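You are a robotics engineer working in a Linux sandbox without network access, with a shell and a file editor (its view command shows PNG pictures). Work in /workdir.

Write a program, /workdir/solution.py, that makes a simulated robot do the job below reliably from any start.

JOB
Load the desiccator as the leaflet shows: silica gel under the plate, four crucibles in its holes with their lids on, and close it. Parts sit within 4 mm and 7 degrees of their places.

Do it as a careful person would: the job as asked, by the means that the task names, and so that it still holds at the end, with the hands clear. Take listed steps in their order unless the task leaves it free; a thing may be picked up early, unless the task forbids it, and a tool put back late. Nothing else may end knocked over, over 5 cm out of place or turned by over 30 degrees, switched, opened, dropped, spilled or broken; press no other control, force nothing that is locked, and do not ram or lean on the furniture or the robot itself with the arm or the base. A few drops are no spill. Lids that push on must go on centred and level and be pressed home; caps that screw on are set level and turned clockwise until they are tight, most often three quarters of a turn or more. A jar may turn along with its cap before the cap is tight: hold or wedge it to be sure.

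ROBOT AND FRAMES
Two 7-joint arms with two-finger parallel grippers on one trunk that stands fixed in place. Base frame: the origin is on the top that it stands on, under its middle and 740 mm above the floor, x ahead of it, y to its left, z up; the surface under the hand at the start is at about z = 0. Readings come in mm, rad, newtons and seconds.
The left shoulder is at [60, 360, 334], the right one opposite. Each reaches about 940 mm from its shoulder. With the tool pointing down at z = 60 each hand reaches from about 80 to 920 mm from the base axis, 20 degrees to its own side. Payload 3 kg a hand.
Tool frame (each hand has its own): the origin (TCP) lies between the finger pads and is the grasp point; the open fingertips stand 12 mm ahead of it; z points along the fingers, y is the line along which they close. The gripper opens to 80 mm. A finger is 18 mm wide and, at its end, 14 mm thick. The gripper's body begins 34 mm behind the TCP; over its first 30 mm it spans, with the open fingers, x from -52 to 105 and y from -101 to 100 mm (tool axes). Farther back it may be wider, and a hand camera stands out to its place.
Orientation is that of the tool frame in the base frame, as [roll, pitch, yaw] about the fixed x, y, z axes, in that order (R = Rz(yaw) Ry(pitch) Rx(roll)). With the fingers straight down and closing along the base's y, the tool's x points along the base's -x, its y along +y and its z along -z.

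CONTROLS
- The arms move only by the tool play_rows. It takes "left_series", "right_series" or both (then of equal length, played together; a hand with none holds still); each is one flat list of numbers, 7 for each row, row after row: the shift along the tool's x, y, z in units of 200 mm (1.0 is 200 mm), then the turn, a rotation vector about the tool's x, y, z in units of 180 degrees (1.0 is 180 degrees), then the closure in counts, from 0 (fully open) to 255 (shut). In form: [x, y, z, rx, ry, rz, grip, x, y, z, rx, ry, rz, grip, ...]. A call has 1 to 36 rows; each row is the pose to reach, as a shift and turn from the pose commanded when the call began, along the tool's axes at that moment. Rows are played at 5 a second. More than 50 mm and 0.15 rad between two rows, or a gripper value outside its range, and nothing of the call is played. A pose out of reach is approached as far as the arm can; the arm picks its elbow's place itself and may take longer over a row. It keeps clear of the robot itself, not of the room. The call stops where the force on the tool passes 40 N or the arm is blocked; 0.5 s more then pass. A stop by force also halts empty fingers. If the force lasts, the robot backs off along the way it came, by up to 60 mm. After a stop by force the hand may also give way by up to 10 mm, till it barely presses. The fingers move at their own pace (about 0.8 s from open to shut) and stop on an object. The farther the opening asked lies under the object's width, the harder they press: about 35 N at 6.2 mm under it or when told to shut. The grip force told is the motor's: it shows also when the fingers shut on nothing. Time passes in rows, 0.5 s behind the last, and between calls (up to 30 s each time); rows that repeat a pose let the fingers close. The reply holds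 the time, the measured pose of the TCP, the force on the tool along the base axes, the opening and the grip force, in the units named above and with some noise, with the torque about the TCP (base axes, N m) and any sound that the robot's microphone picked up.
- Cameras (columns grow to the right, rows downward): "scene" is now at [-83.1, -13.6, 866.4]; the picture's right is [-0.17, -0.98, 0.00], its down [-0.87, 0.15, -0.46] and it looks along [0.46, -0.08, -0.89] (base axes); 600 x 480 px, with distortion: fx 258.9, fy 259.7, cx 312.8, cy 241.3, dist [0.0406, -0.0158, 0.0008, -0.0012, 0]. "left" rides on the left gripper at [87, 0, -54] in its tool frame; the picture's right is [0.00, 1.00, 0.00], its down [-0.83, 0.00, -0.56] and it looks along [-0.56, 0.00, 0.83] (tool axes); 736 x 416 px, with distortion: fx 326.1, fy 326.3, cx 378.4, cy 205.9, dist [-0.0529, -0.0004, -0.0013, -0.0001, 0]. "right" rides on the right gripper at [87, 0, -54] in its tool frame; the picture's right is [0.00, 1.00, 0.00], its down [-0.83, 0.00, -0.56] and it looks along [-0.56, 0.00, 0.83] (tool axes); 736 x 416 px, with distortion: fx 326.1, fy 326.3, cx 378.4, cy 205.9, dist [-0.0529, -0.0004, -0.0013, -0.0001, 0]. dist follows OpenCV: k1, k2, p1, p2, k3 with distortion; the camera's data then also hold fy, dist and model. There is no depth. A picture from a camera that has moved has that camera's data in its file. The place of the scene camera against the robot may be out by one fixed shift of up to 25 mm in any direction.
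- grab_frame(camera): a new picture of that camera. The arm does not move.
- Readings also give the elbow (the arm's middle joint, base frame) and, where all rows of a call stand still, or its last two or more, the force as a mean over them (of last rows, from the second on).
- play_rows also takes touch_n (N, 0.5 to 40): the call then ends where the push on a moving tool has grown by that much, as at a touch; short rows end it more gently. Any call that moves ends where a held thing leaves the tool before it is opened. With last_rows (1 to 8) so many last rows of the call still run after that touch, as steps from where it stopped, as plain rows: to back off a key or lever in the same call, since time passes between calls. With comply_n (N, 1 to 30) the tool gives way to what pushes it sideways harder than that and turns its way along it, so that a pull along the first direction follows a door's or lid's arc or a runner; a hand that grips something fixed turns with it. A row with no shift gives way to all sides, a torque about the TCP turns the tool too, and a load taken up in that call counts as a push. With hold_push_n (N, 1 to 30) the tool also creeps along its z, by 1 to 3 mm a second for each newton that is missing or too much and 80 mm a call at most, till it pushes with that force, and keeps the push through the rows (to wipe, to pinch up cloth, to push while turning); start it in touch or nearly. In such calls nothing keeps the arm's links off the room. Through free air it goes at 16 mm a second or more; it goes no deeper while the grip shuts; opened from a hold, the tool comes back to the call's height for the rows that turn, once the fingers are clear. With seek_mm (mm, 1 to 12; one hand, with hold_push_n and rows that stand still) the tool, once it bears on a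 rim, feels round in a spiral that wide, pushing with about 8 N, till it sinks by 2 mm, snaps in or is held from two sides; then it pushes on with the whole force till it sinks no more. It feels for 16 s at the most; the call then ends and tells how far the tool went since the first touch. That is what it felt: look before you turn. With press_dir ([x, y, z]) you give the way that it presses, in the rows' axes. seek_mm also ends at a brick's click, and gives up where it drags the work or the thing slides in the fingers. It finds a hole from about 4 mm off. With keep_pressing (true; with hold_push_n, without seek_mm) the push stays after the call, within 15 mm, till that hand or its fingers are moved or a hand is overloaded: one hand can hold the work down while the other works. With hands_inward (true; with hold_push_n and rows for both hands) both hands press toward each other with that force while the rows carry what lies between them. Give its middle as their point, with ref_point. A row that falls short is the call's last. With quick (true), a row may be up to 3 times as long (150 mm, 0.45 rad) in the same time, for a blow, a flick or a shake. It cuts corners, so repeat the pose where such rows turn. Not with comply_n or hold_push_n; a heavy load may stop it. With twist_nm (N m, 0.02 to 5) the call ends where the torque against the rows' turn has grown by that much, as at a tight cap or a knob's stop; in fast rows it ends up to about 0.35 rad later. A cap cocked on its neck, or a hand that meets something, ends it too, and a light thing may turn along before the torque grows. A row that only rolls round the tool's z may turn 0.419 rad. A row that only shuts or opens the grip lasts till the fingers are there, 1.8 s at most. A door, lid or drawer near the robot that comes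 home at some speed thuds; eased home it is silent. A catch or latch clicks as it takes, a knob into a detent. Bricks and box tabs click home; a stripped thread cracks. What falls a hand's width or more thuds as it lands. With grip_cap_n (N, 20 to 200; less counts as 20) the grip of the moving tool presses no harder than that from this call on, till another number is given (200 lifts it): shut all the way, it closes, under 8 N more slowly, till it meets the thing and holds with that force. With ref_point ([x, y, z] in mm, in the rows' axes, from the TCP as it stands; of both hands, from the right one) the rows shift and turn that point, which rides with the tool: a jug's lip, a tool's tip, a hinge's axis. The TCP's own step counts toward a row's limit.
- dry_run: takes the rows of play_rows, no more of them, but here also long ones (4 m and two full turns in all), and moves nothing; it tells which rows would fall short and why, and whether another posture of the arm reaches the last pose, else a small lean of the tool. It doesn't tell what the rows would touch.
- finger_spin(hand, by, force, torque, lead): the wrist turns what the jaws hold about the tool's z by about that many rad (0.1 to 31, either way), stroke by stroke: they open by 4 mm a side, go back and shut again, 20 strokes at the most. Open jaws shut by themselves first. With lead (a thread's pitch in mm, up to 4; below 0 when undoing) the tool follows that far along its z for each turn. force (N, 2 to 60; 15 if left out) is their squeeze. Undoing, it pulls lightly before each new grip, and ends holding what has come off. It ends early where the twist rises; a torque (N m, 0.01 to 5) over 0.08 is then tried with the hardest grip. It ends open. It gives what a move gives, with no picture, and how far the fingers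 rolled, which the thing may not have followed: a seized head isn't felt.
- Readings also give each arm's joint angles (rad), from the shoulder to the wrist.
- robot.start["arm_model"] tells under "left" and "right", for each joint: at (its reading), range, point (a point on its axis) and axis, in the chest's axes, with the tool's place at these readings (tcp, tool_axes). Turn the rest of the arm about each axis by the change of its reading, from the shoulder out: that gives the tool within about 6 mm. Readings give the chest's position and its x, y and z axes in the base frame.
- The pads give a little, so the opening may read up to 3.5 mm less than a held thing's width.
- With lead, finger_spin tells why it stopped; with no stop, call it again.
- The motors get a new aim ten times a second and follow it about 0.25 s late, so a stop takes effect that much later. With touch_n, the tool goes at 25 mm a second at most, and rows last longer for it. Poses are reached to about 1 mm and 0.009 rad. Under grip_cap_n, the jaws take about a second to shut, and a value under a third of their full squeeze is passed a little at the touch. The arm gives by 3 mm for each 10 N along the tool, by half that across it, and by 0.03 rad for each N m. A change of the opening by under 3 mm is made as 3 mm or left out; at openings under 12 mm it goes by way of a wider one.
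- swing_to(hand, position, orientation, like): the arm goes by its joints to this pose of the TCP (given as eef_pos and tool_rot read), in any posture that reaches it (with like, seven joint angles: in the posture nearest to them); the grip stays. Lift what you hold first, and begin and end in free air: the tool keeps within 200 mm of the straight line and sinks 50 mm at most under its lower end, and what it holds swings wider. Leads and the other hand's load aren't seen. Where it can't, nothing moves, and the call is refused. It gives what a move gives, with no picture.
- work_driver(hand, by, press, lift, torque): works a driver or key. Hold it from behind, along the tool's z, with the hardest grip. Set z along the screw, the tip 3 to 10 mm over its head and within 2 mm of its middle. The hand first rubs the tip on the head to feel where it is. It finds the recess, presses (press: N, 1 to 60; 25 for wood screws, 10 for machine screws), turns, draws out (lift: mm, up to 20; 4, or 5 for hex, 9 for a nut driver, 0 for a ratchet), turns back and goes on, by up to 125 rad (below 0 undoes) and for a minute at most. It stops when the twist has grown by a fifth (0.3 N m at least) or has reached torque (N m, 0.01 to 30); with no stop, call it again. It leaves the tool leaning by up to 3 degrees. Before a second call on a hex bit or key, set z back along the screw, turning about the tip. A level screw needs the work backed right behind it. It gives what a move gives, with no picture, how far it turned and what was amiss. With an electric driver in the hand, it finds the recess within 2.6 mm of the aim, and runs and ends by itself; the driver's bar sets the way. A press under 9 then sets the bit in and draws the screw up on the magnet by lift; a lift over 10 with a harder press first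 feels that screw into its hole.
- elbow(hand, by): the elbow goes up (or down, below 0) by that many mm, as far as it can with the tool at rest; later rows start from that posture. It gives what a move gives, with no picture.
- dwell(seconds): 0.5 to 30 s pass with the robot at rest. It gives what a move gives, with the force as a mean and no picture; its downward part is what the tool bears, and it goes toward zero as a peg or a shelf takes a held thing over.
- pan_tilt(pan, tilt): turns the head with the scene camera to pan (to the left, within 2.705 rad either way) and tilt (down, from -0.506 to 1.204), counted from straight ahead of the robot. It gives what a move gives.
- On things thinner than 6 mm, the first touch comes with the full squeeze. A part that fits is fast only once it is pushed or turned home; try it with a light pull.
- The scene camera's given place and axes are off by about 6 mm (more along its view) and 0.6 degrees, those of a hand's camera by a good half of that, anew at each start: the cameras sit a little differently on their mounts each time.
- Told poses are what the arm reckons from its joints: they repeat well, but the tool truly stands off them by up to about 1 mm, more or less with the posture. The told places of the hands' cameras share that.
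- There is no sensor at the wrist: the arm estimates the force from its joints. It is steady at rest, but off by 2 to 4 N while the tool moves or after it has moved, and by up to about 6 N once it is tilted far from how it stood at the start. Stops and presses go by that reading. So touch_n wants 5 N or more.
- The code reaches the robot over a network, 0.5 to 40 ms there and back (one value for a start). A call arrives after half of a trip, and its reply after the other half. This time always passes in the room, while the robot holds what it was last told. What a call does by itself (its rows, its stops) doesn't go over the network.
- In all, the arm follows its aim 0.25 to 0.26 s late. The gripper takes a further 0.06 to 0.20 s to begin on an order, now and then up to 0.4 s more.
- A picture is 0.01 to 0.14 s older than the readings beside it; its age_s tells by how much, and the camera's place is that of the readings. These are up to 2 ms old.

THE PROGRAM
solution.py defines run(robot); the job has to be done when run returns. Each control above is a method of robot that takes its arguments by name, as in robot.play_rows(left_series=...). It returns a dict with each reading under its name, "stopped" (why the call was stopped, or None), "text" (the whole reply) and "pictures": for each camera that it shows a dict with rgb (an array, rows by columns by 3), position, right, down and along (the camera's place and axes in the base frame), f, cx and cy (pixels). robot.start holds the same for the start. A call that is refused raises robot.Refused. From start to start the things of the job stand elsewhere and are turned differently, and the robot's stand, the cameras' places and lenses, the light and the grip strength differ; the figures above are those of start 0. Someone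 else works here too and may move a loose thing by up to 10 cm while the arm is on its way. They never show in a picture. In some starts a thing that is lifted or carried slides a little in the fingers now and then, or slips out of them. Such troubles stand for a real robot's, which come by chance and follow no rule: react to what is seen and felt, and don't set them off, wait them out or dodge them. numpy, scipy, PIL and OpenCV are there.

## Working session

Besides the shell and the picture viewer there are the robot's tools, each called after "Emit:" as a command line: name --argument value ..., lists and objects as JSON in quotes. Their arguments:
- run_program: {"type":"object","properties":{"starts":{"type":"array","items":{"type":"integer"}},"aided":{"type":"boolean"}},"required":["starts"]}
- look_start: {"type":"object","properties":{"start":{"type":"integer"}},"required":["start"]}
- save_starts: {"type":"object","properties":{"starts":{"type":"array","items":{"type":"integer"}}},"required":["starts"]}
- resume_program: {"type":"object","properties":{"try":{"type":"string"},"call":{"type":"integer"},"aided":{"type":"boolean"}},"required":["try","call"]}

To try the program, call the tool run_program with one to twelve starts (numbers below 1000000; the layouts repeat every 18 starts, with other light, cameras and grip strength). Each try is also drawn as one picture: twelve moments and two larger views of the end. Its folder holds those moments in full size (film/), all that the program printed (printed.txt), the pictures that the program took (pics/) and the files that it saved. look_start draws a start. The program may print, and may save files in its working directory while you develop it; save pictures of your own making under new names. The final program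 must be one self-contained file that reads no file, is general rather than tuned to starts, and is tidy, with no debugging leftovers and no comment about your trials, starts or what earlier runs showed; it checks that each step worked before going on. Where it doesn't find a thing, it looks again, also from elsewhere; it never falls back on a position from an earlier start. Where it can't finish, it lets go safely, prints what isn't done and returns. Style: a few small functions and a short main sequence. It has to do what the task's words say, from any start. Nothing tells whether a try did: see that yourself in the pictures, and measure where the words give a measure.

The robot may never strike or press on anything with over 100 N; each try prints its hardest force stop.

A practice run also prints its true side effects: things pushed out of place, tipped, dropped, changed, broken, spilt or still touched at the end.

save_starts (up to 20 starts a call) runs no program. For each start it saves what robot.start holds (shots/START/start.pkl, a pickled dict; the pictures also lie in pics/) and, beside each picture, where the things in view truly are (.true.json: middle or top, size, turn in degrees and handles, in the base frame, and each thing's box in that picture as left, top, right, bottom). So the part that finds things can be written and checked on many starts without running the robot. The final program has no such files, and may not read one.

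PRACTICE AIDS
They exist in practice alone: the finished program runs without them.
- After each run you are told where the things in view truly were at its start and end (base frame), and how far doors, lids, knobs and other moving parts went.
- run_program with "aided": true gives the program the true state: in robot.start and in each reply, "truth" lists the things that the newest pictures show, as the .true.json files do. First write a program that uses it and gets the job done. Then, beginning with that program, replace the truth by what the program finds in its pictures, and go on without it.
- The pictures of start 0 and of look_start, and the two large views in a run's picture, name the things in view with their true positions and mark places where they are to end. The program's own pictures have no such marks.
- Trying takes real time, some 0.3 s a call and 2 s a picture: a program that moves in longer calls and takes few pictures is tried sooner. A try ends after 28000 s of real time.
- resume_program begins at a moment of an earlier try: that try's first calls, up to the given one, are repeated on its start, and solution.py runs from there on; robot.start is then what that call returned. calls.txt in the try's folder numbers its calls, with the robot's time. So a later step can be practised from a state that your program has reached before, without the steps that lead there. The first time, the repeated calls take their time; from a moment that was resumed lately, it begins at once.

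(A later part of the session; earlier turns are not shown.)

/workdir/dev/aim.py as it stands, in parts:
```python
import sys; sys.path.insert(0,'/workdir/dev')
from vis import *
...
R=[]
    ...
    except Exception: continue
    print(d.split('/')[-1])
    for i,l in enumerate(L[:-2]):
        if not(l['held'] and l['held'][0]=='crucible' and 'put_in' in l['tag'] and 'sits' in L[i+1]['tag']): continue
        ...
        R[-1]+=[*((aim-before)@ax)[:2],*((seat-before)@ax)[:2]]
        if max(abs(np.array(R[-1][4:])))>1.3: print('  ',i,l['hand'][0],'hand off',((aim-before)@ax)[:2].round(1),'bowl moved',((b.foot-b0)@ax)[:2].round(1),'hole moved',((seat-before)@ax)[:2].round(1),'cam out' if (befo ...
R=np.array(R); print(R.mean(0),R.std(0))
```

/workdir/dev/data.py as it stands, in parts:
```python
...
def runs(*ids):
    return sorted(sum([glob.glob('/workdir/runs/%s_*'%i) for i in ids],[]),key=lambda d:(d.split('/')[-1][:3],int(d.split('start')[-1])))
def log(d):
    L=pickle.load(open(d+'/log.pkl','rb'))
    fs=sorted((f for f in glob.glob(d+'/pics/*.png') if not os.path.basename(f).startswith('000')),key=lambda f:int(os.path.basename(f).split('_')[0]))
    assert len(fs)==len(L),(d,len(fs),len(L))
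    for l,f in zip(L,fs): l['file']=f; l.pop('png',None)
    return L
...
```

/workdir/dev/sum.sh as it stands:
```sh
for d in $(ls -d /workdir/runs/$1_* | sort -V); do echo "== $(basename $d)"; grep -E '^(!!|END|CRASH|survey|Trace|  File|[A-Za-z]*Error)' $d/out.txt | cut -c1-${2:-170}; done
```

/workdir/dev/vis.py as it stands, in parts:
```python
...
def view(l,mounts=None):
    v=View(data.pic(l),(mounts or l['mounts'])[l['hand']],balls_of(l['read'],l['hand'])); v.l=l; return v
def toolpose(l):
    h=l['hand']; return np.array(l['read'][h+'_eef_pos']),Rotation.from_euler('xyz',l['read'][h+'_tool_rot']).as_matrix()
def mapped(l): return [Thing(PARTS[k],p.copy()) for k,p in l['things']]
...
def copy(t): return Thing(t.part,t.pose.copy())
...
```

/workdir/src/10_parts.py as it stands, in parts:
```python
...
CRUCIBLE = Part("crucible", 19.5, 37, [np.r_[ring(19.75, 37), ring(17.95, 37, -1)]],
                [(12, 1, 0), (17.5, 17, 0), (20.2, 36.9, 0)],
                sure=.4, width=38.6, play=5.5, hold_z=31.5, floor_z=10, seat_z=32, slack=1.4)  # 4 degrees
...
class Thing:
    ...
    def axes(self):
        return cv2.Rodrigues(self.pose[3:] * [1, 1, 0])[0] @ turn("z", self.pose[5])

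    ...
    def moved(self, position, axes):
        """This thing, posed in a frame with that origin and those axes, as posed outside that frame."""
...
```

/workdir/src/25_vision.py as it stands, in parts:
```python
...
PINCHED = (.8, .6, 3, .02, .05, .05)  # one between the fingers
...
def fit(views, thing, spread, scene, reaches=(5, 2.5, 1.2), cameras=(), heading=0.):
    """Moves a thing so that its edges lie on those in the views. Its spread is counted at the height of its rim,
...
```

Emit:
run_program --starts '[100,101,102,103,104,105,106,107,108,109,110,111]' --aided true

```text
start 100: the program ran to its end; ended at 508 s after 378 calls; force stops 0; side effects: none; picture: runs/028_start100/film.png
truly, at the start (base frame, mm): glass desiccator middle [341.0, -103.0, 46.0], turned 96.0 degrees; silica gel tin middle [197.0, 65.0, 12.0], turned -82.0 degrees; porcelain plate middle [396.0, 129.0, 24.0], turned -1.0 degrees; crucible middle [522.0, 141.0, 19.0], turned -49.0 degrees; crucible lid middle [128.0, -173.0, 12.0], turned 152.0 degrees; crucible middle [140.0, 184.0, 19.0], turned -60.0 degrees; crucible lid middle [204.0, -301.0, 12.0], turned -83.0 degrees; crucible middle [257.0, 322.0, 19.0], turned -24.0 degrees; crucible lid middle [324.0, -561.0, 12.0], turned 25.0 degrees; crucible middle [369.0, 300.0, 19.0], turned 91.0 degrees; desiccator lid middle [382.0, -362.0, 38.0], turned 111.0 degrees; leaflet middle [633.0, -199.0, 133.0], turned -85.0 degrees
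truly, at the end (base frame, mm): glass desiccator middle [340.0, -103.0, 46.0], turned 96.0 degrees; porcelain plate middle [339.0, -101.0, 66.0], turned -90.0 degrees; crucible middle [305.0, -134.0, 51.0], turned 40.0 degrees; crucible lid middle [371.0, -134.0, 75.0], turned 167.0 degrees; crucible lid middle [305.0, -134.0, 75.0], turned 123.0 degrees; crucible middle [306.0, -68.0, 50.0], turned 127.0 degrees; crucible lid middle [372.0, -68.0, 75.0], turned -3.0 degrees; crucible lid middle [305.0, -68.0, 75.0], turned -87.0 degrees; desiccator lid middle [341.0, -102.0, 130.0], turned 111.0 degrees
The desiccator is loaded and closed.

start 101: the program ran to its end; ended at 477 s after 347 calls; force stops 0; side effects: none; picture: runs/028_start101/film.png
truly, at the start (base frame, mm): glass desiccator middle [345.0, -96.0, 46.0], turned 83.0 degrees; silica gel tin middle [100.0, 142.0, 12.0], turned 41.0 degrees; porcelain plate middle [429.0, 123.0, 24.0], turned 95.0 degrees; crucible middle [543.0, -52.0, 19.0], turned -83.0 degrees; crucible lid middle [168.0, -150.0, 12.0], turned 164.0 degrees; crucible middle [361.0, 258.0, 19.0], turned -60.0 degrees; crucible lid middle [283.0, -314.0, 12.0], turned 126.0 degrees; crucible middle [524.0, 310.0, 19.0], turned -97.0 degrees; crucible middle [264.0, 74.0, 19.0], turned 102.0 degrees; crucible lid middle [208.0, -356.0, 12.0], turned 104.0 degrees; desiccator lid middle [455.0, -322.0, 38.0], turned 90.0 degrees; leaflet middle [702.0, -81.0, 133.0], turned -91.0 degrees
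truly, at the end (base frame, mm): glass desiccator middle [345.0, -95.0, 46.0], turned 84.0 degrees; porcelain plate middle [345.0, -94.0, 66.0], turned 0.0 degrees; crucible lid middle [379.0, -127.0, 75.0], turned -91.0 degrees; crucible lid middle [378.0, -61.0, 75.0], turned -38.0 degrees; crucible middle [312.0, -127.0, 50.0], turned 143.0 degrees; crucible lid middle [312.0, -127.0, 75.0], turned -77.0 degrees; crucible middle [312.0, -61.0, 51.0], turned 84.0 degrees; crucible lid middle [312.0, -61.0, 75.0], turned 164.0 degrees; desiccator lid middle [346.0, -95.0, 130.0], turned 91.0 degrees
The desiccator is loaded and closed.

start 102: the program ran to its end; ended at 489 s after 364 calls; force stops 0; side effects: none; picture: runs/028_start102/film.png
truly, at the start (base frame, mm): glass desiccator middle [346.0, -177.0, 46.0], turned 89.0 degrees; silica gel tin middle [162.0, -122.0, 12.0], turned -89.0 degrees; porcelain plate middle [488.0, 23.0, 24.0], turned 90.0 degrees; crucible middle [213.0, 18.0, 19.0], turned 24.0 degrees; crucible middle [337.0, -26.0, 19.0], turned 45.0 degrees; crucible lid middle [471.0, -592.0, 12.0], turned 176.0 degrees; crucible middle [165.0, 214.0, 19.0], turned 67.0 degrees; crucible lid middle [315.0, -482.0, 12.0], turned -119.0 degrees; crucible middle [579.0, 146.0, 19.0], turned 171.0 degrees; crucible lid middle [226.0, -321.0, 12.0], turned 8.0 degrees; desiccator lid middle [457.0, -385.0, 38.0], turned 177.0 degrees; leaflet middle [713.0, -124.0, 133.0], turned -92.0 degrees
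truly, at the end (base frame, mm): glass desiccator middle [346.0, -177.0, 46.0], turned 90.0 degrees; porcelain plate middle [345.0, -179.0, 66.0], turned 1.0 degrees; crucible middle [378.0, -145.0, 50.0], turned 159.0 degrees; crucible lid middle [314.0, -212.0, 75.0], turned -55.0 degrees; crucible lid middle [379.0, -211.0, 75.0], turned 160.0 degrees; crucible lid middle [311.0, -147.0, 75.0], turned -42.0 degrees; crucible lid middle [378.0, -145.0, 75.0], turned 53.0 degrees; desiccator lid middle [346.0, -177.0, 130.0], turned -153.0 degrees
The desiccator is loaded and closed.

start 103: the program ran to its end; ended at 453 s after 342 calls; force stops 0; side effects: none; picture: runs/028_start103/film.png
truly, at the start (base frame, mm): glass desiccator middle [390.0, -39.0, 46.0], turned 94.0 degrees; silica gel tin middle [352.0, 331.0, 12.0], turned 19.0 degrees; porcelain plate middle [468.0, 185.0, 24.0], turned 106.0 degrees; crucible middle [268.0, 209.0, 19.0], turned 100.0 degrees; crucible lid middle [372.0, -455.0, 12.0], turned 20.0 degrees; crucible middle [92.0, 92.0, 19.0], turned 122.0 degrees; crucible lid middle [256.0, -210.0, 12.0], turned -48.0 degrees; crucible middle [472.0, 328.0, 19.0], turned 112.0 degrees; crucible lid middle [183.0, -22.0, 12.0], turned -9.0 degrees; crucible middle [369.0, 436.0, 19.0], turned -33.0 degrees; crucible lid middle [162.0, -274.0, 12.0], turned -28.0 degrees; desiccator lid middle [419.0, -253.0, 38.0], turned -89.0 degrees; leaflet middle [706.0, 69.0, 133.0], turned -96.0 degrees
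truly, at the end (base frame, mm): glass desiccator middle [390.0, -39.0, 46.0], turned 94.0 degrees; porcelain plate middle [389.0, -41.0, 66.0], turned 4.0 degrees; crucible lid middle [419.0, -6.0, 75.0], turned 144.0 degrees; crucible middle [358.0, -76.0, 51.0], turned -40.0 degrees; crucible lid middle [353.0, -9.0, 75.0], turned -74.0 degrees; crucible lid middle [425.0, -71.0, 75.0], turned 83.0 degrees; crucible middle [354.0, -10.0, 51.0], turned 48.0 degrees; crucible lid middle [357.0, -76.0, 75.0], turned -10.0 degrees; desiccator lid middle [391.0, -40.0, 130.0], turned -89.0 degrees
The desiccator is loaded and closed.

start 104: the program ran to its end; ended at 448 s after 335 calls; force stops 0; side effects: none; picture: runs/028_start104/film.png
truly, at the start (base frame, mm): glass desiccator middle [370.0, -154.0, 46.0], turned 5.0 degrees; silica gel tin middle [141.0, 63.0, 12.0], turned -46.0 degrees; porcelain plate middle [468.0, 117.0, 24.0], turned 127.0 degrees; crucible middle [505.0, 322.0, 19.0], turned -126.0 degrees; crucible middle [203.0, -39.0, 19.0], turned 69.0 degrees; crucible lid middle [190.0, -136.0, 12.0], turned 99.0 degrees; crucible middle [230.0, 142.0, 19.0], turned -153.0 degrees; crucible lid middle [158.0, -230.0, 12.0], turned -64.0 degrees; crucible middle [262.0, 39.0, 19.0], turned -34.0 degrees; crucible lid middle [257.0, -511.0, 12.0], turned -90.0 degrees; desiccator lid middle [410.0, -406.0, 38.0], turned 93.0 degrees; leaflet middle [697.0, -116.0, 133.0], turned -91.0 degrees
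truly, at the end (base frame, mm): glass desiccator middle [370.0, -154.0, 46.0], turned 5.0 degrees; porcelain plate middle [369.0, -151.0, 66.0], turned 0.0 degrees; crucible middle [403.0, -118.0, 51.0], turned 13.0 degrees; crucible lid middle [337.0, -184.0, 75.0], turned 119.0 degrees; crucible lid middle [403.0, -183.0, 75.0], turned -151.0 degrees; crucible lid middle [402.0, -118.0, 75.0], turned -47.0 degrees; crucible lid middle [336.0, -118.0, 75.0], turned 134.0 degrees; desiccator lid middle [371.0, -152.0, 130.0], turned -147.0 degrees
The desiccator is loaded and closed.

start 105: the program ran to its end; ended at 555 s after 391 calls; force stops 0; side effects: none; picture: runs/028_start105/film.png
truly, at the start (base frame, mm): glass desiccator middle [285.0, -141.0, 46.0], turned 91.0 degrees; silica gel tin middle [101.0, -50.0, 12.0], turned -52.0 degrees; porcelain plate middle [379.0, 54.0, 24.0], turned 93.0 degrees; crucible middle [251.0, 135.0, 19.0], turned -114.0 degrees; crucible lid middle [125.0, -148.0, 12.0], turned -136.0 degrees; crucible middle [600.0, 167.0, 19.0], turned 48.0 degrees; crucible lid middle [303.0, -547.0, 12.0], turned 118.0 degrees; crucible middle [338.0, 281.0, 19.0], turned -19.0 degrees; crucible lid middle [216.0, -335.0, 12.0], turned 97.0 degrees; crucible middle [132.0, 120.0, 19.0], turned 36.0 degrees; desiccator lid middle [391.0, -375.0, 38.0], turned 75.0 degrees; leaflet middle [644.0, -144.0, 133.0], turned -87.0 degrees
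truly, at the end (base frame, mm): glass desiccator middle [285.0, -141.0, 46.0], turned 90.0 degrees; porcelain plate middle [286.0, -140.0, 66.0], turned 0.0 degrees; crucible lid middle [319.0, -172.0, 75.0], turned 30.0 degrees; crucible lid middle [319.0, -106.0, 75.0], turned -48.0 degrees; crucible middle [320.0, -107.0, 50.0], turned -143.0 degrees; crucible lid middle [254.0, -106.0, 75.0], turned -146.0 degrees; crucible lid middle [253.0, -173.0, 75.0], turned -160.0 degrees; desiccator lid middle [285.0, -140.0, 130.0], turned -180.0 degrees
The desiccator is loaded and closed.

start 106: the program ran to its end; ended at 434 s after 318 calls; force stops 0; side effects: none; picture: runs/028_start106/film.png
truly, at the start (base frame, mm): glass desiccator middle [333.0, -101.0, 46.0], turned 94.0 degrees; silica gel tin middle [117.0, -51.0, 12.0], turned -99.0 degrees; porcelain plate middle [527.0, 242.0, 24.0], turned 40.0 degrees; crucible middle [557.0, -152.0, 19.0], turned -94.0 degrees; crucible lid middle [299.0, 45.0, 12.0], turned -163.0 degrees; crucible middle [176.0, 218.0, 19.0], turned -143.0 degrees; crucible lid middle [143.0, -226.0, 12.0], turned 94.0 degrees; crucible middle [414.0, 59.0, 19.0], turned -20.0 degrees; crucible lid middle [186.0, -146.0, 12.0], turned -17.0 degrees; crucible middle [330.0, 188.0, 19.0], turned 66.0 degrees; crucible lid middle [509.0, -547.0, 12.0], turned 8.0 degrees; desiccator lid middle [448.0, -331.0, 38.0], turned 96.0 degrees; leaflet middle [706.0, -203.0, 133.0], turned -90.0 degrees; bottle cap middle [925.0, -592.0, 197.0], turned -102.0 degrees
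truly, at the end (base frame, mm): glass desiccator middle [333.0, -102.0, 46.0], turned 94.0 degrees; porcelain plate middle [334.0, -104.0, 66.0], turned 2.0 degrees; crucible middle [366.0, -69.0, 50.0], turned 99.0 degrees; crucible lid middle [299.0, -73.0, 75.0], turned -177.0 degrees; crucible lid middle [366.0, -69.0, 75.0], turned 142.0 degrees; crucible lid middle [302.0, -138.0, 75.0], turned 42.0 degrees; crucible lid middle [368.0, -136.0, 75.0], turned -27.0 degrees; desiccator lid middle [334.0, -102.0, 130.0], turned 96.0 degrees
The desiccator is loaded and closed.

start 107: the program ran to its end; ended at 428 s after 315 calls; force stops 0; side effects: none; picture: runs/028_start107/film.png
truly, at the start (base frame, mm): glass desiccator middle [358.0, -78.0, 46.0], turned -13.0 degrees; silica gel tin middle [148.0, 134.0, 12.0], turned -87.0 degrees; porcelain plate middle [500.0, 209.0, 24.0], turned -92.0 degrees; crucible middle [350.0, 434.0, 19.0], turned 79.0 degrees; crucible lid middle [85.0, -210.0, 12.0], turned 30.0 degrees; crucible middle [315.0, 353.0, 19.0], turned -3.0 degrees; crucible lid middle [525.0, -55.0, 12.0], turned -51.0 degrees; crucible middle [194.0, 273.0, 19.0], turned 164.0 degrees; crucible lid middle [135.0, -119.0, 12.0], turned -87.0 degrees; crucible middle [588.0, 378.0, 19.0], turned 139.0 degrees; crucible lid middle [348.0, -468.0, 12.0], turned -148.0 degrees; desiccator lid middle [555.0, -445.0, 38.0], turned -180.0 degrees; leaflet middle [706.0, 26.0, 133.0], turned -94.0 degrees
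truly, at the end (base frame, mm): glass desiccator middle [358.0, -78.0, 46.0], turned -13.0 degrees; porcelain plate middle [358.0, -76.0, 66.0], turned -180.0 degrees; crucible lid middle [326.0, -109.0, 75.0], turned 89.0 degrees; crucible lid middle [390.0, -43.0, 75.0], turned -35.0 degrees; crucible lid middle [391.0, -109.0, 75.0], turned -114.0 degrees; crucible middle [391.0, -43.0, 50.0], turned -157.0 degrees; crucible lid middle [325.0, -43.0, 75.0], turned -149.0 degrees; desiccator lid middle [358.0, -78.0, 130.0], turned 180.0 degrees
The desiccator is loaded and closed.

start 108: the program ran to its end; ended at 490 s after 351 calls; force stops 0; side effects: none; picture: runs/028_start108/film.png
truly, at the start (base frame, mm): glass desiccator middle [354.0, -130.0, 46.0], turned 90.0 degrees; silica gel tin middle [500.0, -183.0, 12.0], turned -169.0 degrees; porcelain plate middle [409.0, 69.0, 24.0], turned 16.0 degrees; crucible middle [465.0, 332.0, 19.0], turned -85.0 degrees; crucible lid middle [98.0, -243.0, 12.0], turned -106.0 degrees; crucible middle [182.0, -22.0, 19.0], turned 146.0 degrees; crucible lid middle [181.0, -153.0, 12.0], turned 132.0 degrees; crucible middle [696.0, 93.0, 19.0], turned -38.0 degrees; crucible lid middle [417.0, -547.0, 12.0], turned 61.0 degrees; crucible middle [390.0, 217.0, 19.0], turned 111.0 degrees; desiccator lid middle [401.0, -343.0, 38.0], turned 82.0 degrees; leaflet middle [694.0, -199.0, 133.0], turned -93.0 degrees
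truly, at the end (base frame, mm): glass desiccator middle [354.0, -130.0, 46.0], turned 90.0 degrees; porcelain plate middle [355.0, -129.0, 66.0], turned -91.0 degrees; crucible lid middle [321.0, -161.0, 75.0], turned -32.0 degrees; crucible lid middle [387.0, -162.0, 75.0], turned -122.0 degrees; crucible middle [321.0, -162.0, 50.0], turned 81.0 degrees; crucible lid middle [389.0, -96.0, 75.0], turned 150.0 degrees; crucible middle [323.0, -95.0, 51.0], turned 139.0 degrees; crucible lid middle [323.0, -95.0, 75.0], turned 125.0 degrees; desiccator lid middle [355.0, -130.0, 130.0], turned 83.0 degrees
The desiccator is loaded and closed.

start 109: the program ran to its end; ended at 428 s after 319 calls; force stops 0; side effects: none; picture: runs/028_start109/film.png
truly, at the start (base frame, mm): glass desiccator middle [367.0, -39.0, 46.0], turned 97.0 degrees; silica gel tin middle [150.0, 70.0, 12.0], turned 70.0 degrees; porcelain plate middle [463.0, 191.0, 24.0], turned 123.0 degrees; crucible middle [188.0, 157.0, 19.0], turned 2.0 degrees; crucible lid middle [177.0, -99.0, 12.0], turned -138.0 degrees; crucible middle [272.0, 311.0, 19.0], turned -144.0 degrees; crucible lid middle [304.0, -482.0, 12.0], turned -14.0 degrees; crucible middle [481.0, 349.0, 19.0], turned 78.0 degrees; crucible lid middle [198.0, -270.0, 12.0], turned 66.0 degrees; crucible middle [459.0, 417.0, 19.0], turned -11.0 degrees; crucible lid middle [322.0, -263.0, 12.0], turned -85.0 degrees; desiccator lid middle [455.0, -265.0, 38.0], turned 90.0 degrees; leaflet middle [694.0, -118.0, 133.0], turned -86.0 degrees
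truly, at the end (base frame, mm): glass desiccator middle [367.0, -39.0, 46.0], turned 96.0 degrees; porcelain plate middle [366.0, -40.0, 66.0], turned -1.0 degrees; crucible lid middle [400.0, -7.0, 75.0], turned -65.0 degrees; crucible lid middle [334.0, -6.0, 75.0], turned -89.0 degrees; crucible middle [332.0, -72.0, 51.0], turned -42.0 degrees; crucible lid middle [398.0, -73.0, 75.0], turned -42.0 degrees; crucible middle [334.0, -6.0, 50.0], turned -159.0 degrees; crucible lid middle [333.0, -72.0, 75.0], turned 29.0 degrees; desiccator lid middle [368.0, -39.0, 130.0], turned 90.0 degrees
The desiccator is loaded and closed.

start 110: the program ran to its end; ended at 418 s after 315 calls; force stops 0; side effects: none; picture: runs/028_start110/film.png
truly, at the start (base frame, mm): glass desiccator middle [496.0, -159.0, 46.0], turned -68.0 degrees; silica gel tin middle [484.0, 73.0, 12.0], turned -78.0 degrees; porcelain plate middle [258.0, 101.0, 24.0], turned -169.0 degrees; crucible middle [213.0, -77.0, 19.0], turned 138.0 degrees; crucible lid middle [674.0, -97.0, 12.0], turned 159.0 degrees; crucible middle [123.0, 130.0, 19.0], turned 94.0 degrees; crucible lid middle [803.0, 170.0, 12.0], turned -53.0 degrees; crucible middle [125.0, -206.0, 19.0], turned 123.0 degrees; crucible lid middle [777.0, -197.0, 12.0], turned -26.0 degrees; crucible middle [96.0, -107.0, 19.0], turned -120.0 degrees; crucible lid middle [811.0, -44.0, 12.0], turned 173.0 degrees; desiccator lid middle [653.0, 81.0, 38.0], turned 180.0 degrees; leaflet middle [412.0, 353.0, 133.0], turned -3.0 degrees
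truly, at the end (base frame, mm): glass desiccator middle [496.0, -159.0, 46.0], turned -68.0 degrees; porcelain plate middle [497.0, -159.0, 66.0], turned 90.0 degrees; crucible middle [463.0, -126.0, 51.0], turned -70.0 degrees; crucible lid middle [464.0, -126.0, 75.0], turned 53.0 degrees; crucible lid middle [530.0, -192.0, 75.0], turned -157.0 degrees; crucible middle [530.0, -126.0, 51.0], turned 81.0 degrees; crucible lid middle [529.0, -128.0, 75.0], turned 33.0 degrees; crucible middle [463.0, -192.0, 51.0], turned 135.0 degrees; crucible lid middle [463.0, -192.0, 75.0], turned -126.0 degrees; desiccator lid middle [496.0, -159.0, 130.0], turned 179.0 degrees
The desiccator is loaded and closed.

start 111: the program ran to its end; ended at 494 s after 363 calls; force stops 0; side effects: none; picture: runs/028_start111/film.png
truly, at the start (base frame, mm): glass desiccator middle [309.0, -156.0, 46.0], turned 91.0 degrees; silica gel tin middle [219.0, 127.0, 12.0], turned -174.0 degrees; porcelain plate middle [355.0, 56.0, 24.0], turned -167.0 degrees; crucible middle [296.0, 198.0, 19.0], turned -84.0 degrees; crucible lid middle [340.0, -557.0, 12.0], turned 119.0 degrees; crucible middle [465.0, 272.0, 19.0], turned -160.0 degrees; crucible lid middle [216.0, -335.0, 12.0], turned 54.0 degrees; crucible middle [336.0, 281.0, 19.0], turned -144.0 degrees; crucible lid middle [88.0, -196.0, 12.0], turned -59.0 degrees; crucible middle [78.0, 60.0, 19.0], turned 132.0 degrees; desiccator lid middle [405.0, -365.0, 38.0], turned 90.0 degrees; leaflet middle [628.0, -182.0, 133.0], turned -93.0 degrees
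truly, at the end (base frame, mm): glass desiccator middle [309.0, -156.0, 46.0], turned 91.0 degrees; porcelain plate middle [308.0, -157.0, 66.0], turned 90.0 degrees; crucible middle [341.0, -123.0, 50.0], turned -157.0 degrees; crucible lid middle [342.0, -122.0, 75.0], turned -135.0 degrees; crucible lid middle [274.0, -123.0, 75.0], turned 158.0 degrees; crucible lid middle [341.0, -189.0, 75.0], turned 150.0 degrees; crucible lid middle [275.0, -190.0, 75.0], turned 17.0 degrees; desiccator lid middle [308.0, -154.0, 130.0], turned 0.0 degrees
The desiccator is loaded and closed.
```

```bash
cd /workdir; bash dev/sum.sh 028 200 | grep -v '^survey t.* 12 pic 11'
```

```text
== 028_start100
!! no sits 3 crucible [-1.3  1.6  0. ] tilt 0 true [0.4 0.1] 6 pic 28
!! Refused it found no way there; nothing moved load/put_in/reach/call [ 460.3 -556.9  273.2] t346 pic 51 call 257
END placed 11 t508 real 554 cpu 34 {'play_rows': 239, 'swing_to': 178, 'dry_run': 6, 'pic': 64} pics 75
== 028_start101
!! close_in tin [123.1  89.7   0. ] None pic 13
END placed 11 t477 real 502 cpu 25 {'play_rows': 208, 'swing_to': 170, 'dry_run': 6, 'pic': 58} pics 70
== 028_start102
!! BAD sits 0 tin [2.2 1.4 0. ] tilt 0 true [3. 2.] 0 pic 15
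!! miss lower plate dz 4.6 touch held [ 0.8  0.4 41.9] [-0.  -0.2] (array([ 0.4, -0. ,  0.1]), 0)
!! close_in cover [ 400.6 -398.4    0. ] None pic 66
!! close_in cover [ 373.1 -404.5    0. ] None pic 67
END placed 11 t489 real 508 cpu 33 {'play_rows': 217, 'swing_to': 175, 'dry_run': 5, 'pic': 54} pics 72
== 028_start103
!! close_in crucible [268.7 207.9   0. ] None pic 21
!! close_in crucible [268.7 207.9   0. ] None pic 22
!! close_in crucible [212.3 143.8   0. ] None pic 23
END placed 11 t453 real 470 cpu 30 {'play_rows': 190, 'swing_to': 161, 'dry_run': 5, 'pic': 55} pics 70
== 028_start104
!! Refused it found no way there; nothing moved load/put_in/reach/call [141.3  63.6 146.6] t87 pic 13 call 61
END placed 11 t448 real 471 cpu 27 {'play_rows': 206, 'swing_to': 154, 'dry_run': 5, 'pic': 52} pics 68
== 028_start105
END placed 11 t555 real 605 cpu 40 {'play_rows': 243, 'swing_to': 206, 'dry_run': 5, 'pic': 73} pics 74
== 028_start106
!! close_in lid [ 196.2 -257.8    0. ] None pic 44
END placed 11 t434 real 467 cpu 33 {'play_rows': 206, 'swing_to': 141, 'dry_run': 5, 'pic': 54} pics 67
== 028_start107
END placed 11 t428 real 465 cpu 26 {'play_rows': 202, 'swing_to': 149, 'dry_run': 6, 'pic': 53} pics 65
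== 028_start108
END placed 11 t490 real 509 cpu 38 {'play_rows': 217, 'swing_to': 173, 'dry_run': 6, 'pic': 57} pics 71
== 028_start109
!! close_in lid [ 322.  -263.3    0. ] None pic 52
!! close_in lid [ 262.2 -209.6    0. ] None pic 53
END placed 11 t428 real 461 cpu 26 {'play_rows': 183, 'swing_to': 160, 'dry_run': 5, 'pic': 53} pics 65
== 028_start110
END placed 11 t418 real 443 cpu 22 {'play_rows': 195, 'swing_to': 145, 'dry_run': 5, 'pic': 60} pics 65
== 028_start111
!! Refused it found no way there; nothing moved load/put_in/reach/call [ 419.9 -577.2  153.1] t335 pic 47 call 242
!! Refused it found no way there; nothing moved load/fetch/pick:lid/reach/call [584.1 351.4 513.1] t356 pic 49 call 256
END placed 11 t494 real 530 cpu 35 {'play_rows': 219, 'swing_to': 184, 'dry_run': 5, 'pic': 59} pics 71
```

```bash
cd /workdir && grep -h -E 'sits 0|centred' runs/0{19,21,26,28}_*/out.txt | cut -c1-120; grep -E 'plate|tin' runs/028_start102/out.txt | cut -c1-170; grep -E 'crucible' runs/028_start100/out.txt | cut -c1-170;  grep -E 'crucible' runs/028_start103/out.txt | cut -c1-170 | head -5
```

```text
   sits 0 tin [-0.3  0.7  0. ] tilt 0 true [0. 0.] 0 pic 18
   sits 0 tin [-0.7  1.1  0. ] tilt 0 true [0. 1.] 0 pic 15
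   sits 0 tin [0.7 0.6 0. ] tilt 0 true [1. 0.] 0 pic 15
   sits 0 tin [-1.7  1.2  0. ] tilt 0 true [-2.  1.] 0 pic 15
   sits 0 tin [ 0.6 -0.9  0. ] tilt 0 true [ 1. -1.] 0 pic 15
!! no sits 0 tin [ 1.6 -3.4  0. ] tilt 0 true [ 1. -3.] 0 pic 16
!! no sits 0 tin [9.6 2.5 0. ] tilt 0 true [10.  2.] 0 pic 16
!! centred [-2.2  0.   6. ]
   sits 0 tin [ 0.8 -0.6  0. ] tilt 0 true [ 1. -1.] 0 pic 24
   sits 0 tin [-2.  -0.3  0. ] tilt 0 true [-2.  0.] 0 pic 15
   sits 0 tin [0.3 0.2 0. ] tilt 0 true [0. 0.] 0 pic 15
   sits 0 tin [0.  1.2 0. ] tilt 0 true [0. 1.] 0 pic 15
   sits 0 tin [0.3 0.4 0. ] tilt 0 true [1. 0.] 0 pic 15
   sits 0 tin [-0.5  0.1  0. ] tilt 0 true [-1.  0.] 0 pic 15
   sits 0 tin [ 1.4 -0.1  0. ] tilt 0 true [1. 0.] 0 pic 15
!! no sits 0 tin [-0.1 -6.6  0. ] tilt 0 true [ 0. -6.] 0 pic 16
!! centred [-0.7  2.6  6. ]
   sits 0 tin [ 0.6 -1.9  0. ] tilt 0 true [ 1. -2.] 0 pic 24
   sits 0 tin [0.5 0.1 0. ] tilt 0 true [1. 0.] 0 pic 15
   sits 0 tin [-1.4  1.3  0. ] tilt 0 true [-2.  1.] 0 pic 15
   sits 0 tin [-1.2  1.4  0. ] tilt 0 true [-1.  1.] 0 pic 18
   sits 0 tin [0.1 0.8 0. ] tilt 0 true [0. 1.] 0 pic 15
   sits 0 tin [ 0.6 -0.2  0. ] tilt 0 true [1. 0.] 0 pic 15
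   sits 0 tin [1.2 0.3 0. ] tilt 0 true [1. 0.] 0 pic 18
   sits 0 tin [-1.5  1.4  0. ] tilt 0 true [-1.  1.] 0 pic 15
   sits 0 tin [-0.5  0.5  0. ] tilt 0 true [-1.  1.] 0 pic 17
!! BAD sits 0 tin [2.2 1.4 0. ] tilt 0 true [3. 2.] 0 pic 15
   sits 0 tin [ 0.9 -1.1  0. ] tilt 0 true [ 2. -1.] 0 pic 15
   sits 0 tin [-0.5  1.6  0. ] tilt 0 true [-1.  2.] 0 pic 15
   sits 0 tin [-1.3 -0.2  0. ] tilt 0 true [-1. -1.] 0 pic 18
   sits 0 tin [-0.5 -0.1  0. ] tilt 0 true [-1.  0.] 0 pic 15
   sits 0 tin [-0.3  1.9  0. ] tilt 0 true [0. 2.] 0 pic 15
   sits 0 tin [ 0.9 -0.2  0. ] tilt 0 true [ 1. -1.] 0 pic 18
   sits 0 tin [1.1 1.5 0. ] tilt 0 true [2. 2.] 0 pic 15
   sits 0 tin [-0.5  1.4  0. ] tilt 0 true [-1.  1.] 0 pic 15
   sits 0 tin [ 1.7 -0.7  0. ] tilt 0 true [ 1. -1.] 0 pic 15
pick tin [ 162. -122.    0.] l lean -0 w56.6 t91
   lower tin dz 28.3  held [ 0.   0.5 26.5] [ 0.4 -0.3] (array([-0.5,  0.1, -0.5]), 0)
!! BAD sits 0 tin [2.2 1.4 0. ] tilt 0 true [3. 2.] 0 pic 15
pick plate [487.2  22.9   0. ] l lean 0 w17.3 t115
!! miss lower plate dz 4.6 touch held [ 0.8  0.4 41.9] [-0.  -0.2] (array([ 0.4, -0. ,  0.1]), 0)
   lower plate dz 0.4  held [ 0.7  0.4 46.7] [0.1 0.1] (array([0.6, 0.5, 0.4]), 0)
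   sits 1 plate [-0.2 -0.4  0. ] tilt 0 true [0. 0.] 0 pic 20
pick crucible [140.1 184.5   0. ] r lean 0 w38.5 t130
   lower crucible dz 0.9  held [-0.4 -0.7 34.3] [0.3 1.6] (array([ 0.3,  0.4, -0.1]), 1)
   sits 2 crucible [-0.2 -0.3  0. ] tilt 0 true [-0.2  0.3] 1 pic 23
pick crucible [521.9 141.    0. ] r lean -0 w37.8 t154
   lower crucible dz 0.8 touch held [-1.6  1.8 33.9] [ 3.4 -2.8] (array([-0.7, -0.7,  0.5]), 6)
!! no sits 3 crucible [-1.3  1.6  0. ] tilt 0 true [0.4 0.1] 6 pic 28
pick crucible [374.3 -69.8  33.4] r lean -1 w37.2 t192
   lower crucible dz 1.8  held [-0.5  4.9 34.1] [ 0.6 -6.8] (array([ 2. ,  0. , -0.7]), 7)
pick crucible [369.2 300.5   0. ] r lean -0 w38.5 t214
   lower crucible dz 0.5  held [-0.  -1.2 35.2] [1.3 0.7] (array([-0.4,  0.1,  0.2]), 0)
   sits 3 crucible [-0.2 -0.   0. ] tilt 0 true [-0.4 -0.1] 0 pic 34
pick crucible [257.5 322.5   0. ] r lean -0 w38.2 t241
   lower crucible dz 0.6  held [-1.2  0.6 35.6] [ 2.7 -0.7] (array([-2.2, -0.3,  2.1]), 1)
   sits 4 crucible [-0.3 -0.4  0. ] tilt 0 true [-0.2 -0.7] 1 pic 38
pick crucible [398.5  81.    0. ] l lean -0 w37.5 t274
   lower crucible dz 0.3  held [-0.6 -0.4 34.9] [1.1 0.2] (array([ 0.5, -1. ,  0.3]), 0)
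   sits 5 crucible [-0.1  0.2  0. ] tilt 0 true [-0.5 -0. ] 1 pic 42
!! close_in crucible [268.7 207.9   0. ] None pic 21
!! close_in crucible [268.7 207.9   0. ] None pic 22
!! close_in crucible [212.3 143.8   0. ] None pic 23
pick crucible [211.8 143.6   0. ] r lean -0 w37.8 t156
   lower crucible dz 0.2  held [-1.  -1.1 34.5] [2.3 0.8] (array([-1.3,  0.1,  1.2]), 1)
```

```bash
cd /workdir && python - <<'E'
import sys; sys.path.insert(0,'/workdir/dev')
from vis import *
for d in runs('019','021','026','028'):
    try: L=log(d)
    except Exception: continue
    for i,l in enumerate(L):
        if 'centre/look_in' in l['tag'] or (i and 'centre' in L[i-1]['tag'] and 'sits' in l['tag']):
            M=mapped(L[i+1]); t=next(t for t in M if t.kind=='tin'); T={t['name']:t for t in l['truth']}
            print(d[-11:],i,(t.foot-M[0].foot)[:2],np.subtract(T['silica gel tin']['centre'],T['glass desiccator']['centre'])[:2],np.degrees(np.arctan2(toolpose(l)[1][1,0],toolpose(l)[1][0,0])).round())
E
python - <<'E'
s=open('/workdir/dev/aim.py').read()
s=s.replace("        if max(abs(np.array(R[-1][4:])))>1.3:","        nom=Thing(CRUCIBLE,l['held'][1]); fe=Thing(CRUCIBLE,l['held'][1].copy()).moved(*toolpose(l)); f0=copy(fe); fit([view(l)],fe,PINCHED,[],heading=np.arctan2(-toolpose(l)[1][0,1],toolpose(l)[1][1,1])); mid=lambda t:t.foot+18.5*t.axes[:,2]\n        pa=toolpose(l); tip=toolpose(l)[0]; R[-1]+=[*((mid(fe)-mid(f0))@pa[1])[:2]]; AIM.append((d,i))\n        if 0:").replace("R=[]","R=[]; AIM=[]")
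s+='''
for k in (0,1): print('xy'[k],'felt change sd',R[:,8+k].std(),'corr with real error',np.corrcoef(R[:,8+k],R[:,k])[0,1],'slope',np.polyfit(R[:,8+k],R[:,k],1))
for a,r in zip(AIM,R):
    if abs(r[8:]).max()>1.1: print(a[0][-12:],a[1],'felt change',r[8:],'ended off',r[:2],r[3])
'''
s=s.replace("    print(d.split('/')[-1])\n","")
open('/workdir/dev/aim2.py','w').write(s)
E
python dev/aim2.py 028
```

```text
021_start10 24 [ 0.75 -0.56] [ 1. -1.] -15.0
026_start12 24 [ 0.63 -1.93] [ 1. -2.] -15.0
[ 0.4   0.1   0.35  0.8  -0.37 -0.13  0.1  -0.04 -0.2  -0.11] [0.99 0.84 0.3  1.07 0.49 0.43 0.71 0.63 0.32 0.68]
x felt change sd 0.3165417830587283 corr with real error 0.11359111242065574 slope [0.35 0.47]
y felt change sd 0.6798561782680402 corr with real error -0.2765792569406936 slope [-0.34  0.06]
028_start100 33 felt change [ 0.07 -1.25] ended off [-0.09  0.17] 0.0
028_start103 26 felt change [-0.28 -1.37] ended off [2.9 0.7] 1.0
028_start103 39 felt change [-0.83 -1.66] ended off [1.38 2.03] 2.0
028_start105 29 felt change [0.44 1.59] ended off [1.9  0.32] 0.0
028_start107 34 felt change [-0.87 -1.3 ] ended off [-1.77 -0.43] 2.0
028_start109 22 felt change [-0.46 -1.14] ended off [-0.04  0.87] 1.0
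```

```bash
cd /workdir && python - <<'E'
import sys; sys.path.insert(0,'/workdir/dev')
from vis import *
for d in runs('019','021','026','028'):
    try: L=log(d)
    except Exception: continue
    for i,l in enumerate(L):
        if 'centre:tin/look_in' in l['tag'] or (i and 'centre' in L[i-1]['tag'] and 'sits' in l['tag']):
            M=mapped(L[i+1]); t=next(t for t in M if t.kind=='tin'); T={t['name']:t for t in l['truth']}
            print(d[-11:],i,(t.foot-M[0].foot)[:2],np.subtract(T['silica gel tin']['centre'],T['glass desiccator']['centre'])[:2],np.degrees(np.arctan2(toolpose(l)[1][1,0],toolpose(l)[1][0,0])).round())
E
grep -B6 -A2 centred runs/021_start10/out.txt runs/026_start12/out.txt | cut -c1-170; grep -l centred runs/*/out.txt
```

```text
/019_start5 19 [ 1.47 -3.33] [ 1. -3.] -15.0
runs/021_start10/out.txt-pick crucible [138.3 183.9   0. ] r lean 0 w38.6 t116
runs/021_start10/out.txt-   lower crucible dz 1.3  held [-0.6  0.1 33.7] [0.2 0. ] (array([ 0.1, -0.6,  0.3]), 0)
runs/021_start10/out.txt-   lower crucible dz 1.5  held [-1.2  0.1 33.7] [ 0.4 -0.1] (array([ 0.2, -0.7,  0.5]), 0)
runs/021_start10/out.txt-   lower crucible dz 0.8  held [-1.3  0.1 34.2] [ 0.7 -0.2] (array([-0.4,  0.1,  0.6]), 0)
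runs/021_start10/out.txt-   lower crucible dz 1.5 touch held [-0.9  0.  33.5] [ 0.5 -0.1] (array([ 0.3, -0.6,  0. ]), 0)
runs/021_start10/out.txt-   lower crucible dz 0.1  held [-1.1  0.3 33.7] [0.6 0. ] (array([-0.9,  0. ,  0.6]), 1)
runs/021_start10/out.txt:!! centred [-2.2  0.   6. ]
runs/021_start10/out.txt-   sits 0 tin [ 0.8 -0.6  0. ] tilt 0 true [ 1. -1.] 0 pic 24
runs/021_start10/out.txt-pick plate [394.  128.9   0. ] r lean -0 w17.2 t186
--
runs/026_start12/out.txt-pick crucible [578.3 146.3   0. ] l lean -0 w38.1 t132
runs/026_start12/out.txt-   lower crucible dz 1.7  held [-0.5 -0.2 34.3] [0.4 0. ] (array([0.5, 0.4, 0. ]), 0)
runs/026_start12/out.txt-   lower crucible dz 1.2  held [-0.5 -0.  34.9] [ 0.5 -0.1] (array([0.4, 0.7, 0.5]), 0)
runs/026_start12/out.txt-   lower crucible dz 1.5  held [-0.5 -0.2 34.8] [ 0.6 -0.1] (array([-0.2,  0.6,  0.1]), 0)
runs/026_start12/out.txt-   lower crucible dz 1.3  held [-0.5 -0.2 34.9] [ 0.5 -0.1] (array([-0.2,  0.7,  0.7]), 0)
runs/026_start12/out.txt-   lower crucible dz 0.5  held [-0.3 -0.1 34.4] [0.2 0.2] (array([ 0.4,  0.5, -0.4]), 0)
runs/026_start12/out.txt:!! centred [-0.7  2.6  6. ]
runs/026_start12/out.txt-   sits 0 tin [ 0.6 -1.9  0. ] tilt 0 true [ 1. -2.] 0 pic 24
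runs/026_start12/out.txt-pick plate [487.8  23.4   0. ] l lean -0 w17.3 t209
runs/017_start0/out.txt
runs/017_start1/out.txt
runs/021_start10/out.txt
runs/026_start12/out.txtTraceback (most recent call last):
  File "<stdin>", line 8, in <module>
IndexError: list index out of range
```

```bash
cd /workdir && python - <<'E'
import sys; sys.path.insert(0,'/workdir/dev')
from vis import *
for d in runs('021','026','028'):
    try: L=log(d)
    except Exception: continue
    for i,l in enumerate(L):
        if 'centre:tin/look_in' in l['tag'] or (i and 'centre' in L[i-1]['tag'] and 'sits' in l['tag']):
            M=mapped(L[i+1]); t=next(t for t in M if t.kind=='tin'); T={t['name']:t for t in l['truth']}
            print(d[-11:],i,(t.foot-M[0].foot)[:2],np.subtract(T['silica gel tin']['centre'],T['glass desiccator']['centre'])[:2],np.degrees(np.arctan2(toolpose(l)[1][1,0],toolpose(l)[1][0,0])).round())
E
```

```text
021_start10 19 [9.46 2.48] [10.  2.] -15.0
021_start10 20 [-2.41 -0.65] [-2. -1.] -15.0
021_start10 21 [2.58 0.85] [3. 1.] -15.0
021_start10 22 [-2.24  0.04] [-2.  0.] -15.0
021_start10 24 [ 0.75 -0.56] [ 1. -1.] -15.0
026_start12 19 [-0.16 -6.42] [ 0. -6.] -15.0
026_start12 20 [-0.58  2.51] [0. 3.] -15.0
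026_start12 21 [ 1.37 -2.56] [ 2. -2.] -15.0
026_start12 22 [-0.72  2.59] [0. 3.] -15.0
026_start12 24 [ 0.63 -1.93] [ 1. -2.] -15.0
```

```bash
cd /workdir && grep -i -H -E 'slipped|left the tool' runs/*/out.txt | cut -c1-200; ls -d runs/* | wc -l; grep -c '^pick' runs/*/out.txt | awk -F: '{s+=$2} END {print s}'
```

```text
runs/012_start7/out.txt: tin [525. 215.] l l0 w55.8>38.2 stopped in row 6 (left hand): the held thing left the tool; the commanded pose is now the measured one t81
runs/014_start16/out.txt:   STOP play_rows stopped in row 5 (left hand): the held thing left the tool; the commanded pose is now the  [117.1 -51.  118.8] 78.8
runs/014_start16/out.txt: tin [117. -51.] l l0 w56.6>0.0 stopped in row 5 (left hand): the held thing left the tool; the commanded pose is now the measured one t79
runs/014_start3/out.txt:   STOP play_rows stopped in row 6 (left hand): the held thing left the tool; the commanded pose is now the  [292.2  95.9 162.6] 119.3
runs/014_start3/out.txt: plate [292.  96.] l l0 w17.2>1.3 stopped in row 6 (left hand): the held thing left the tool; the commanded pose is now the measured one t119
runs/014_start7/out.txt:   STOP play_rows stopped in row 4 (right hand): the held thing left the tool; the commanded pose is now the [326.8 186.6 111.6] 107.9
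runs/014_start7/out.txt: plate [327. 187.] r l0 w17.2>3.5 stopped in row 4 (right hand): the held thing left the tool; the commanded pose is now the measured one t108
runs/016_start33/out.txt:   STOP swing_to stopped (right hand): the held thing left the tool; the commanded pose is now the measured [342.7  27.4 252.6] 410.6
runs/018_start0/out.txt:!! Lost a part slipped out of the fingers load/fetch/pick:plate/call [409.1  69.2 123.4] t156 pic 20 call 98
runs/026_start16/out.txt:!! Lost a part slipped out of the fingers load/fetch/pick:plate/call [561.1 212.3 144.1] t128 pic 19 call 91
95
527
```

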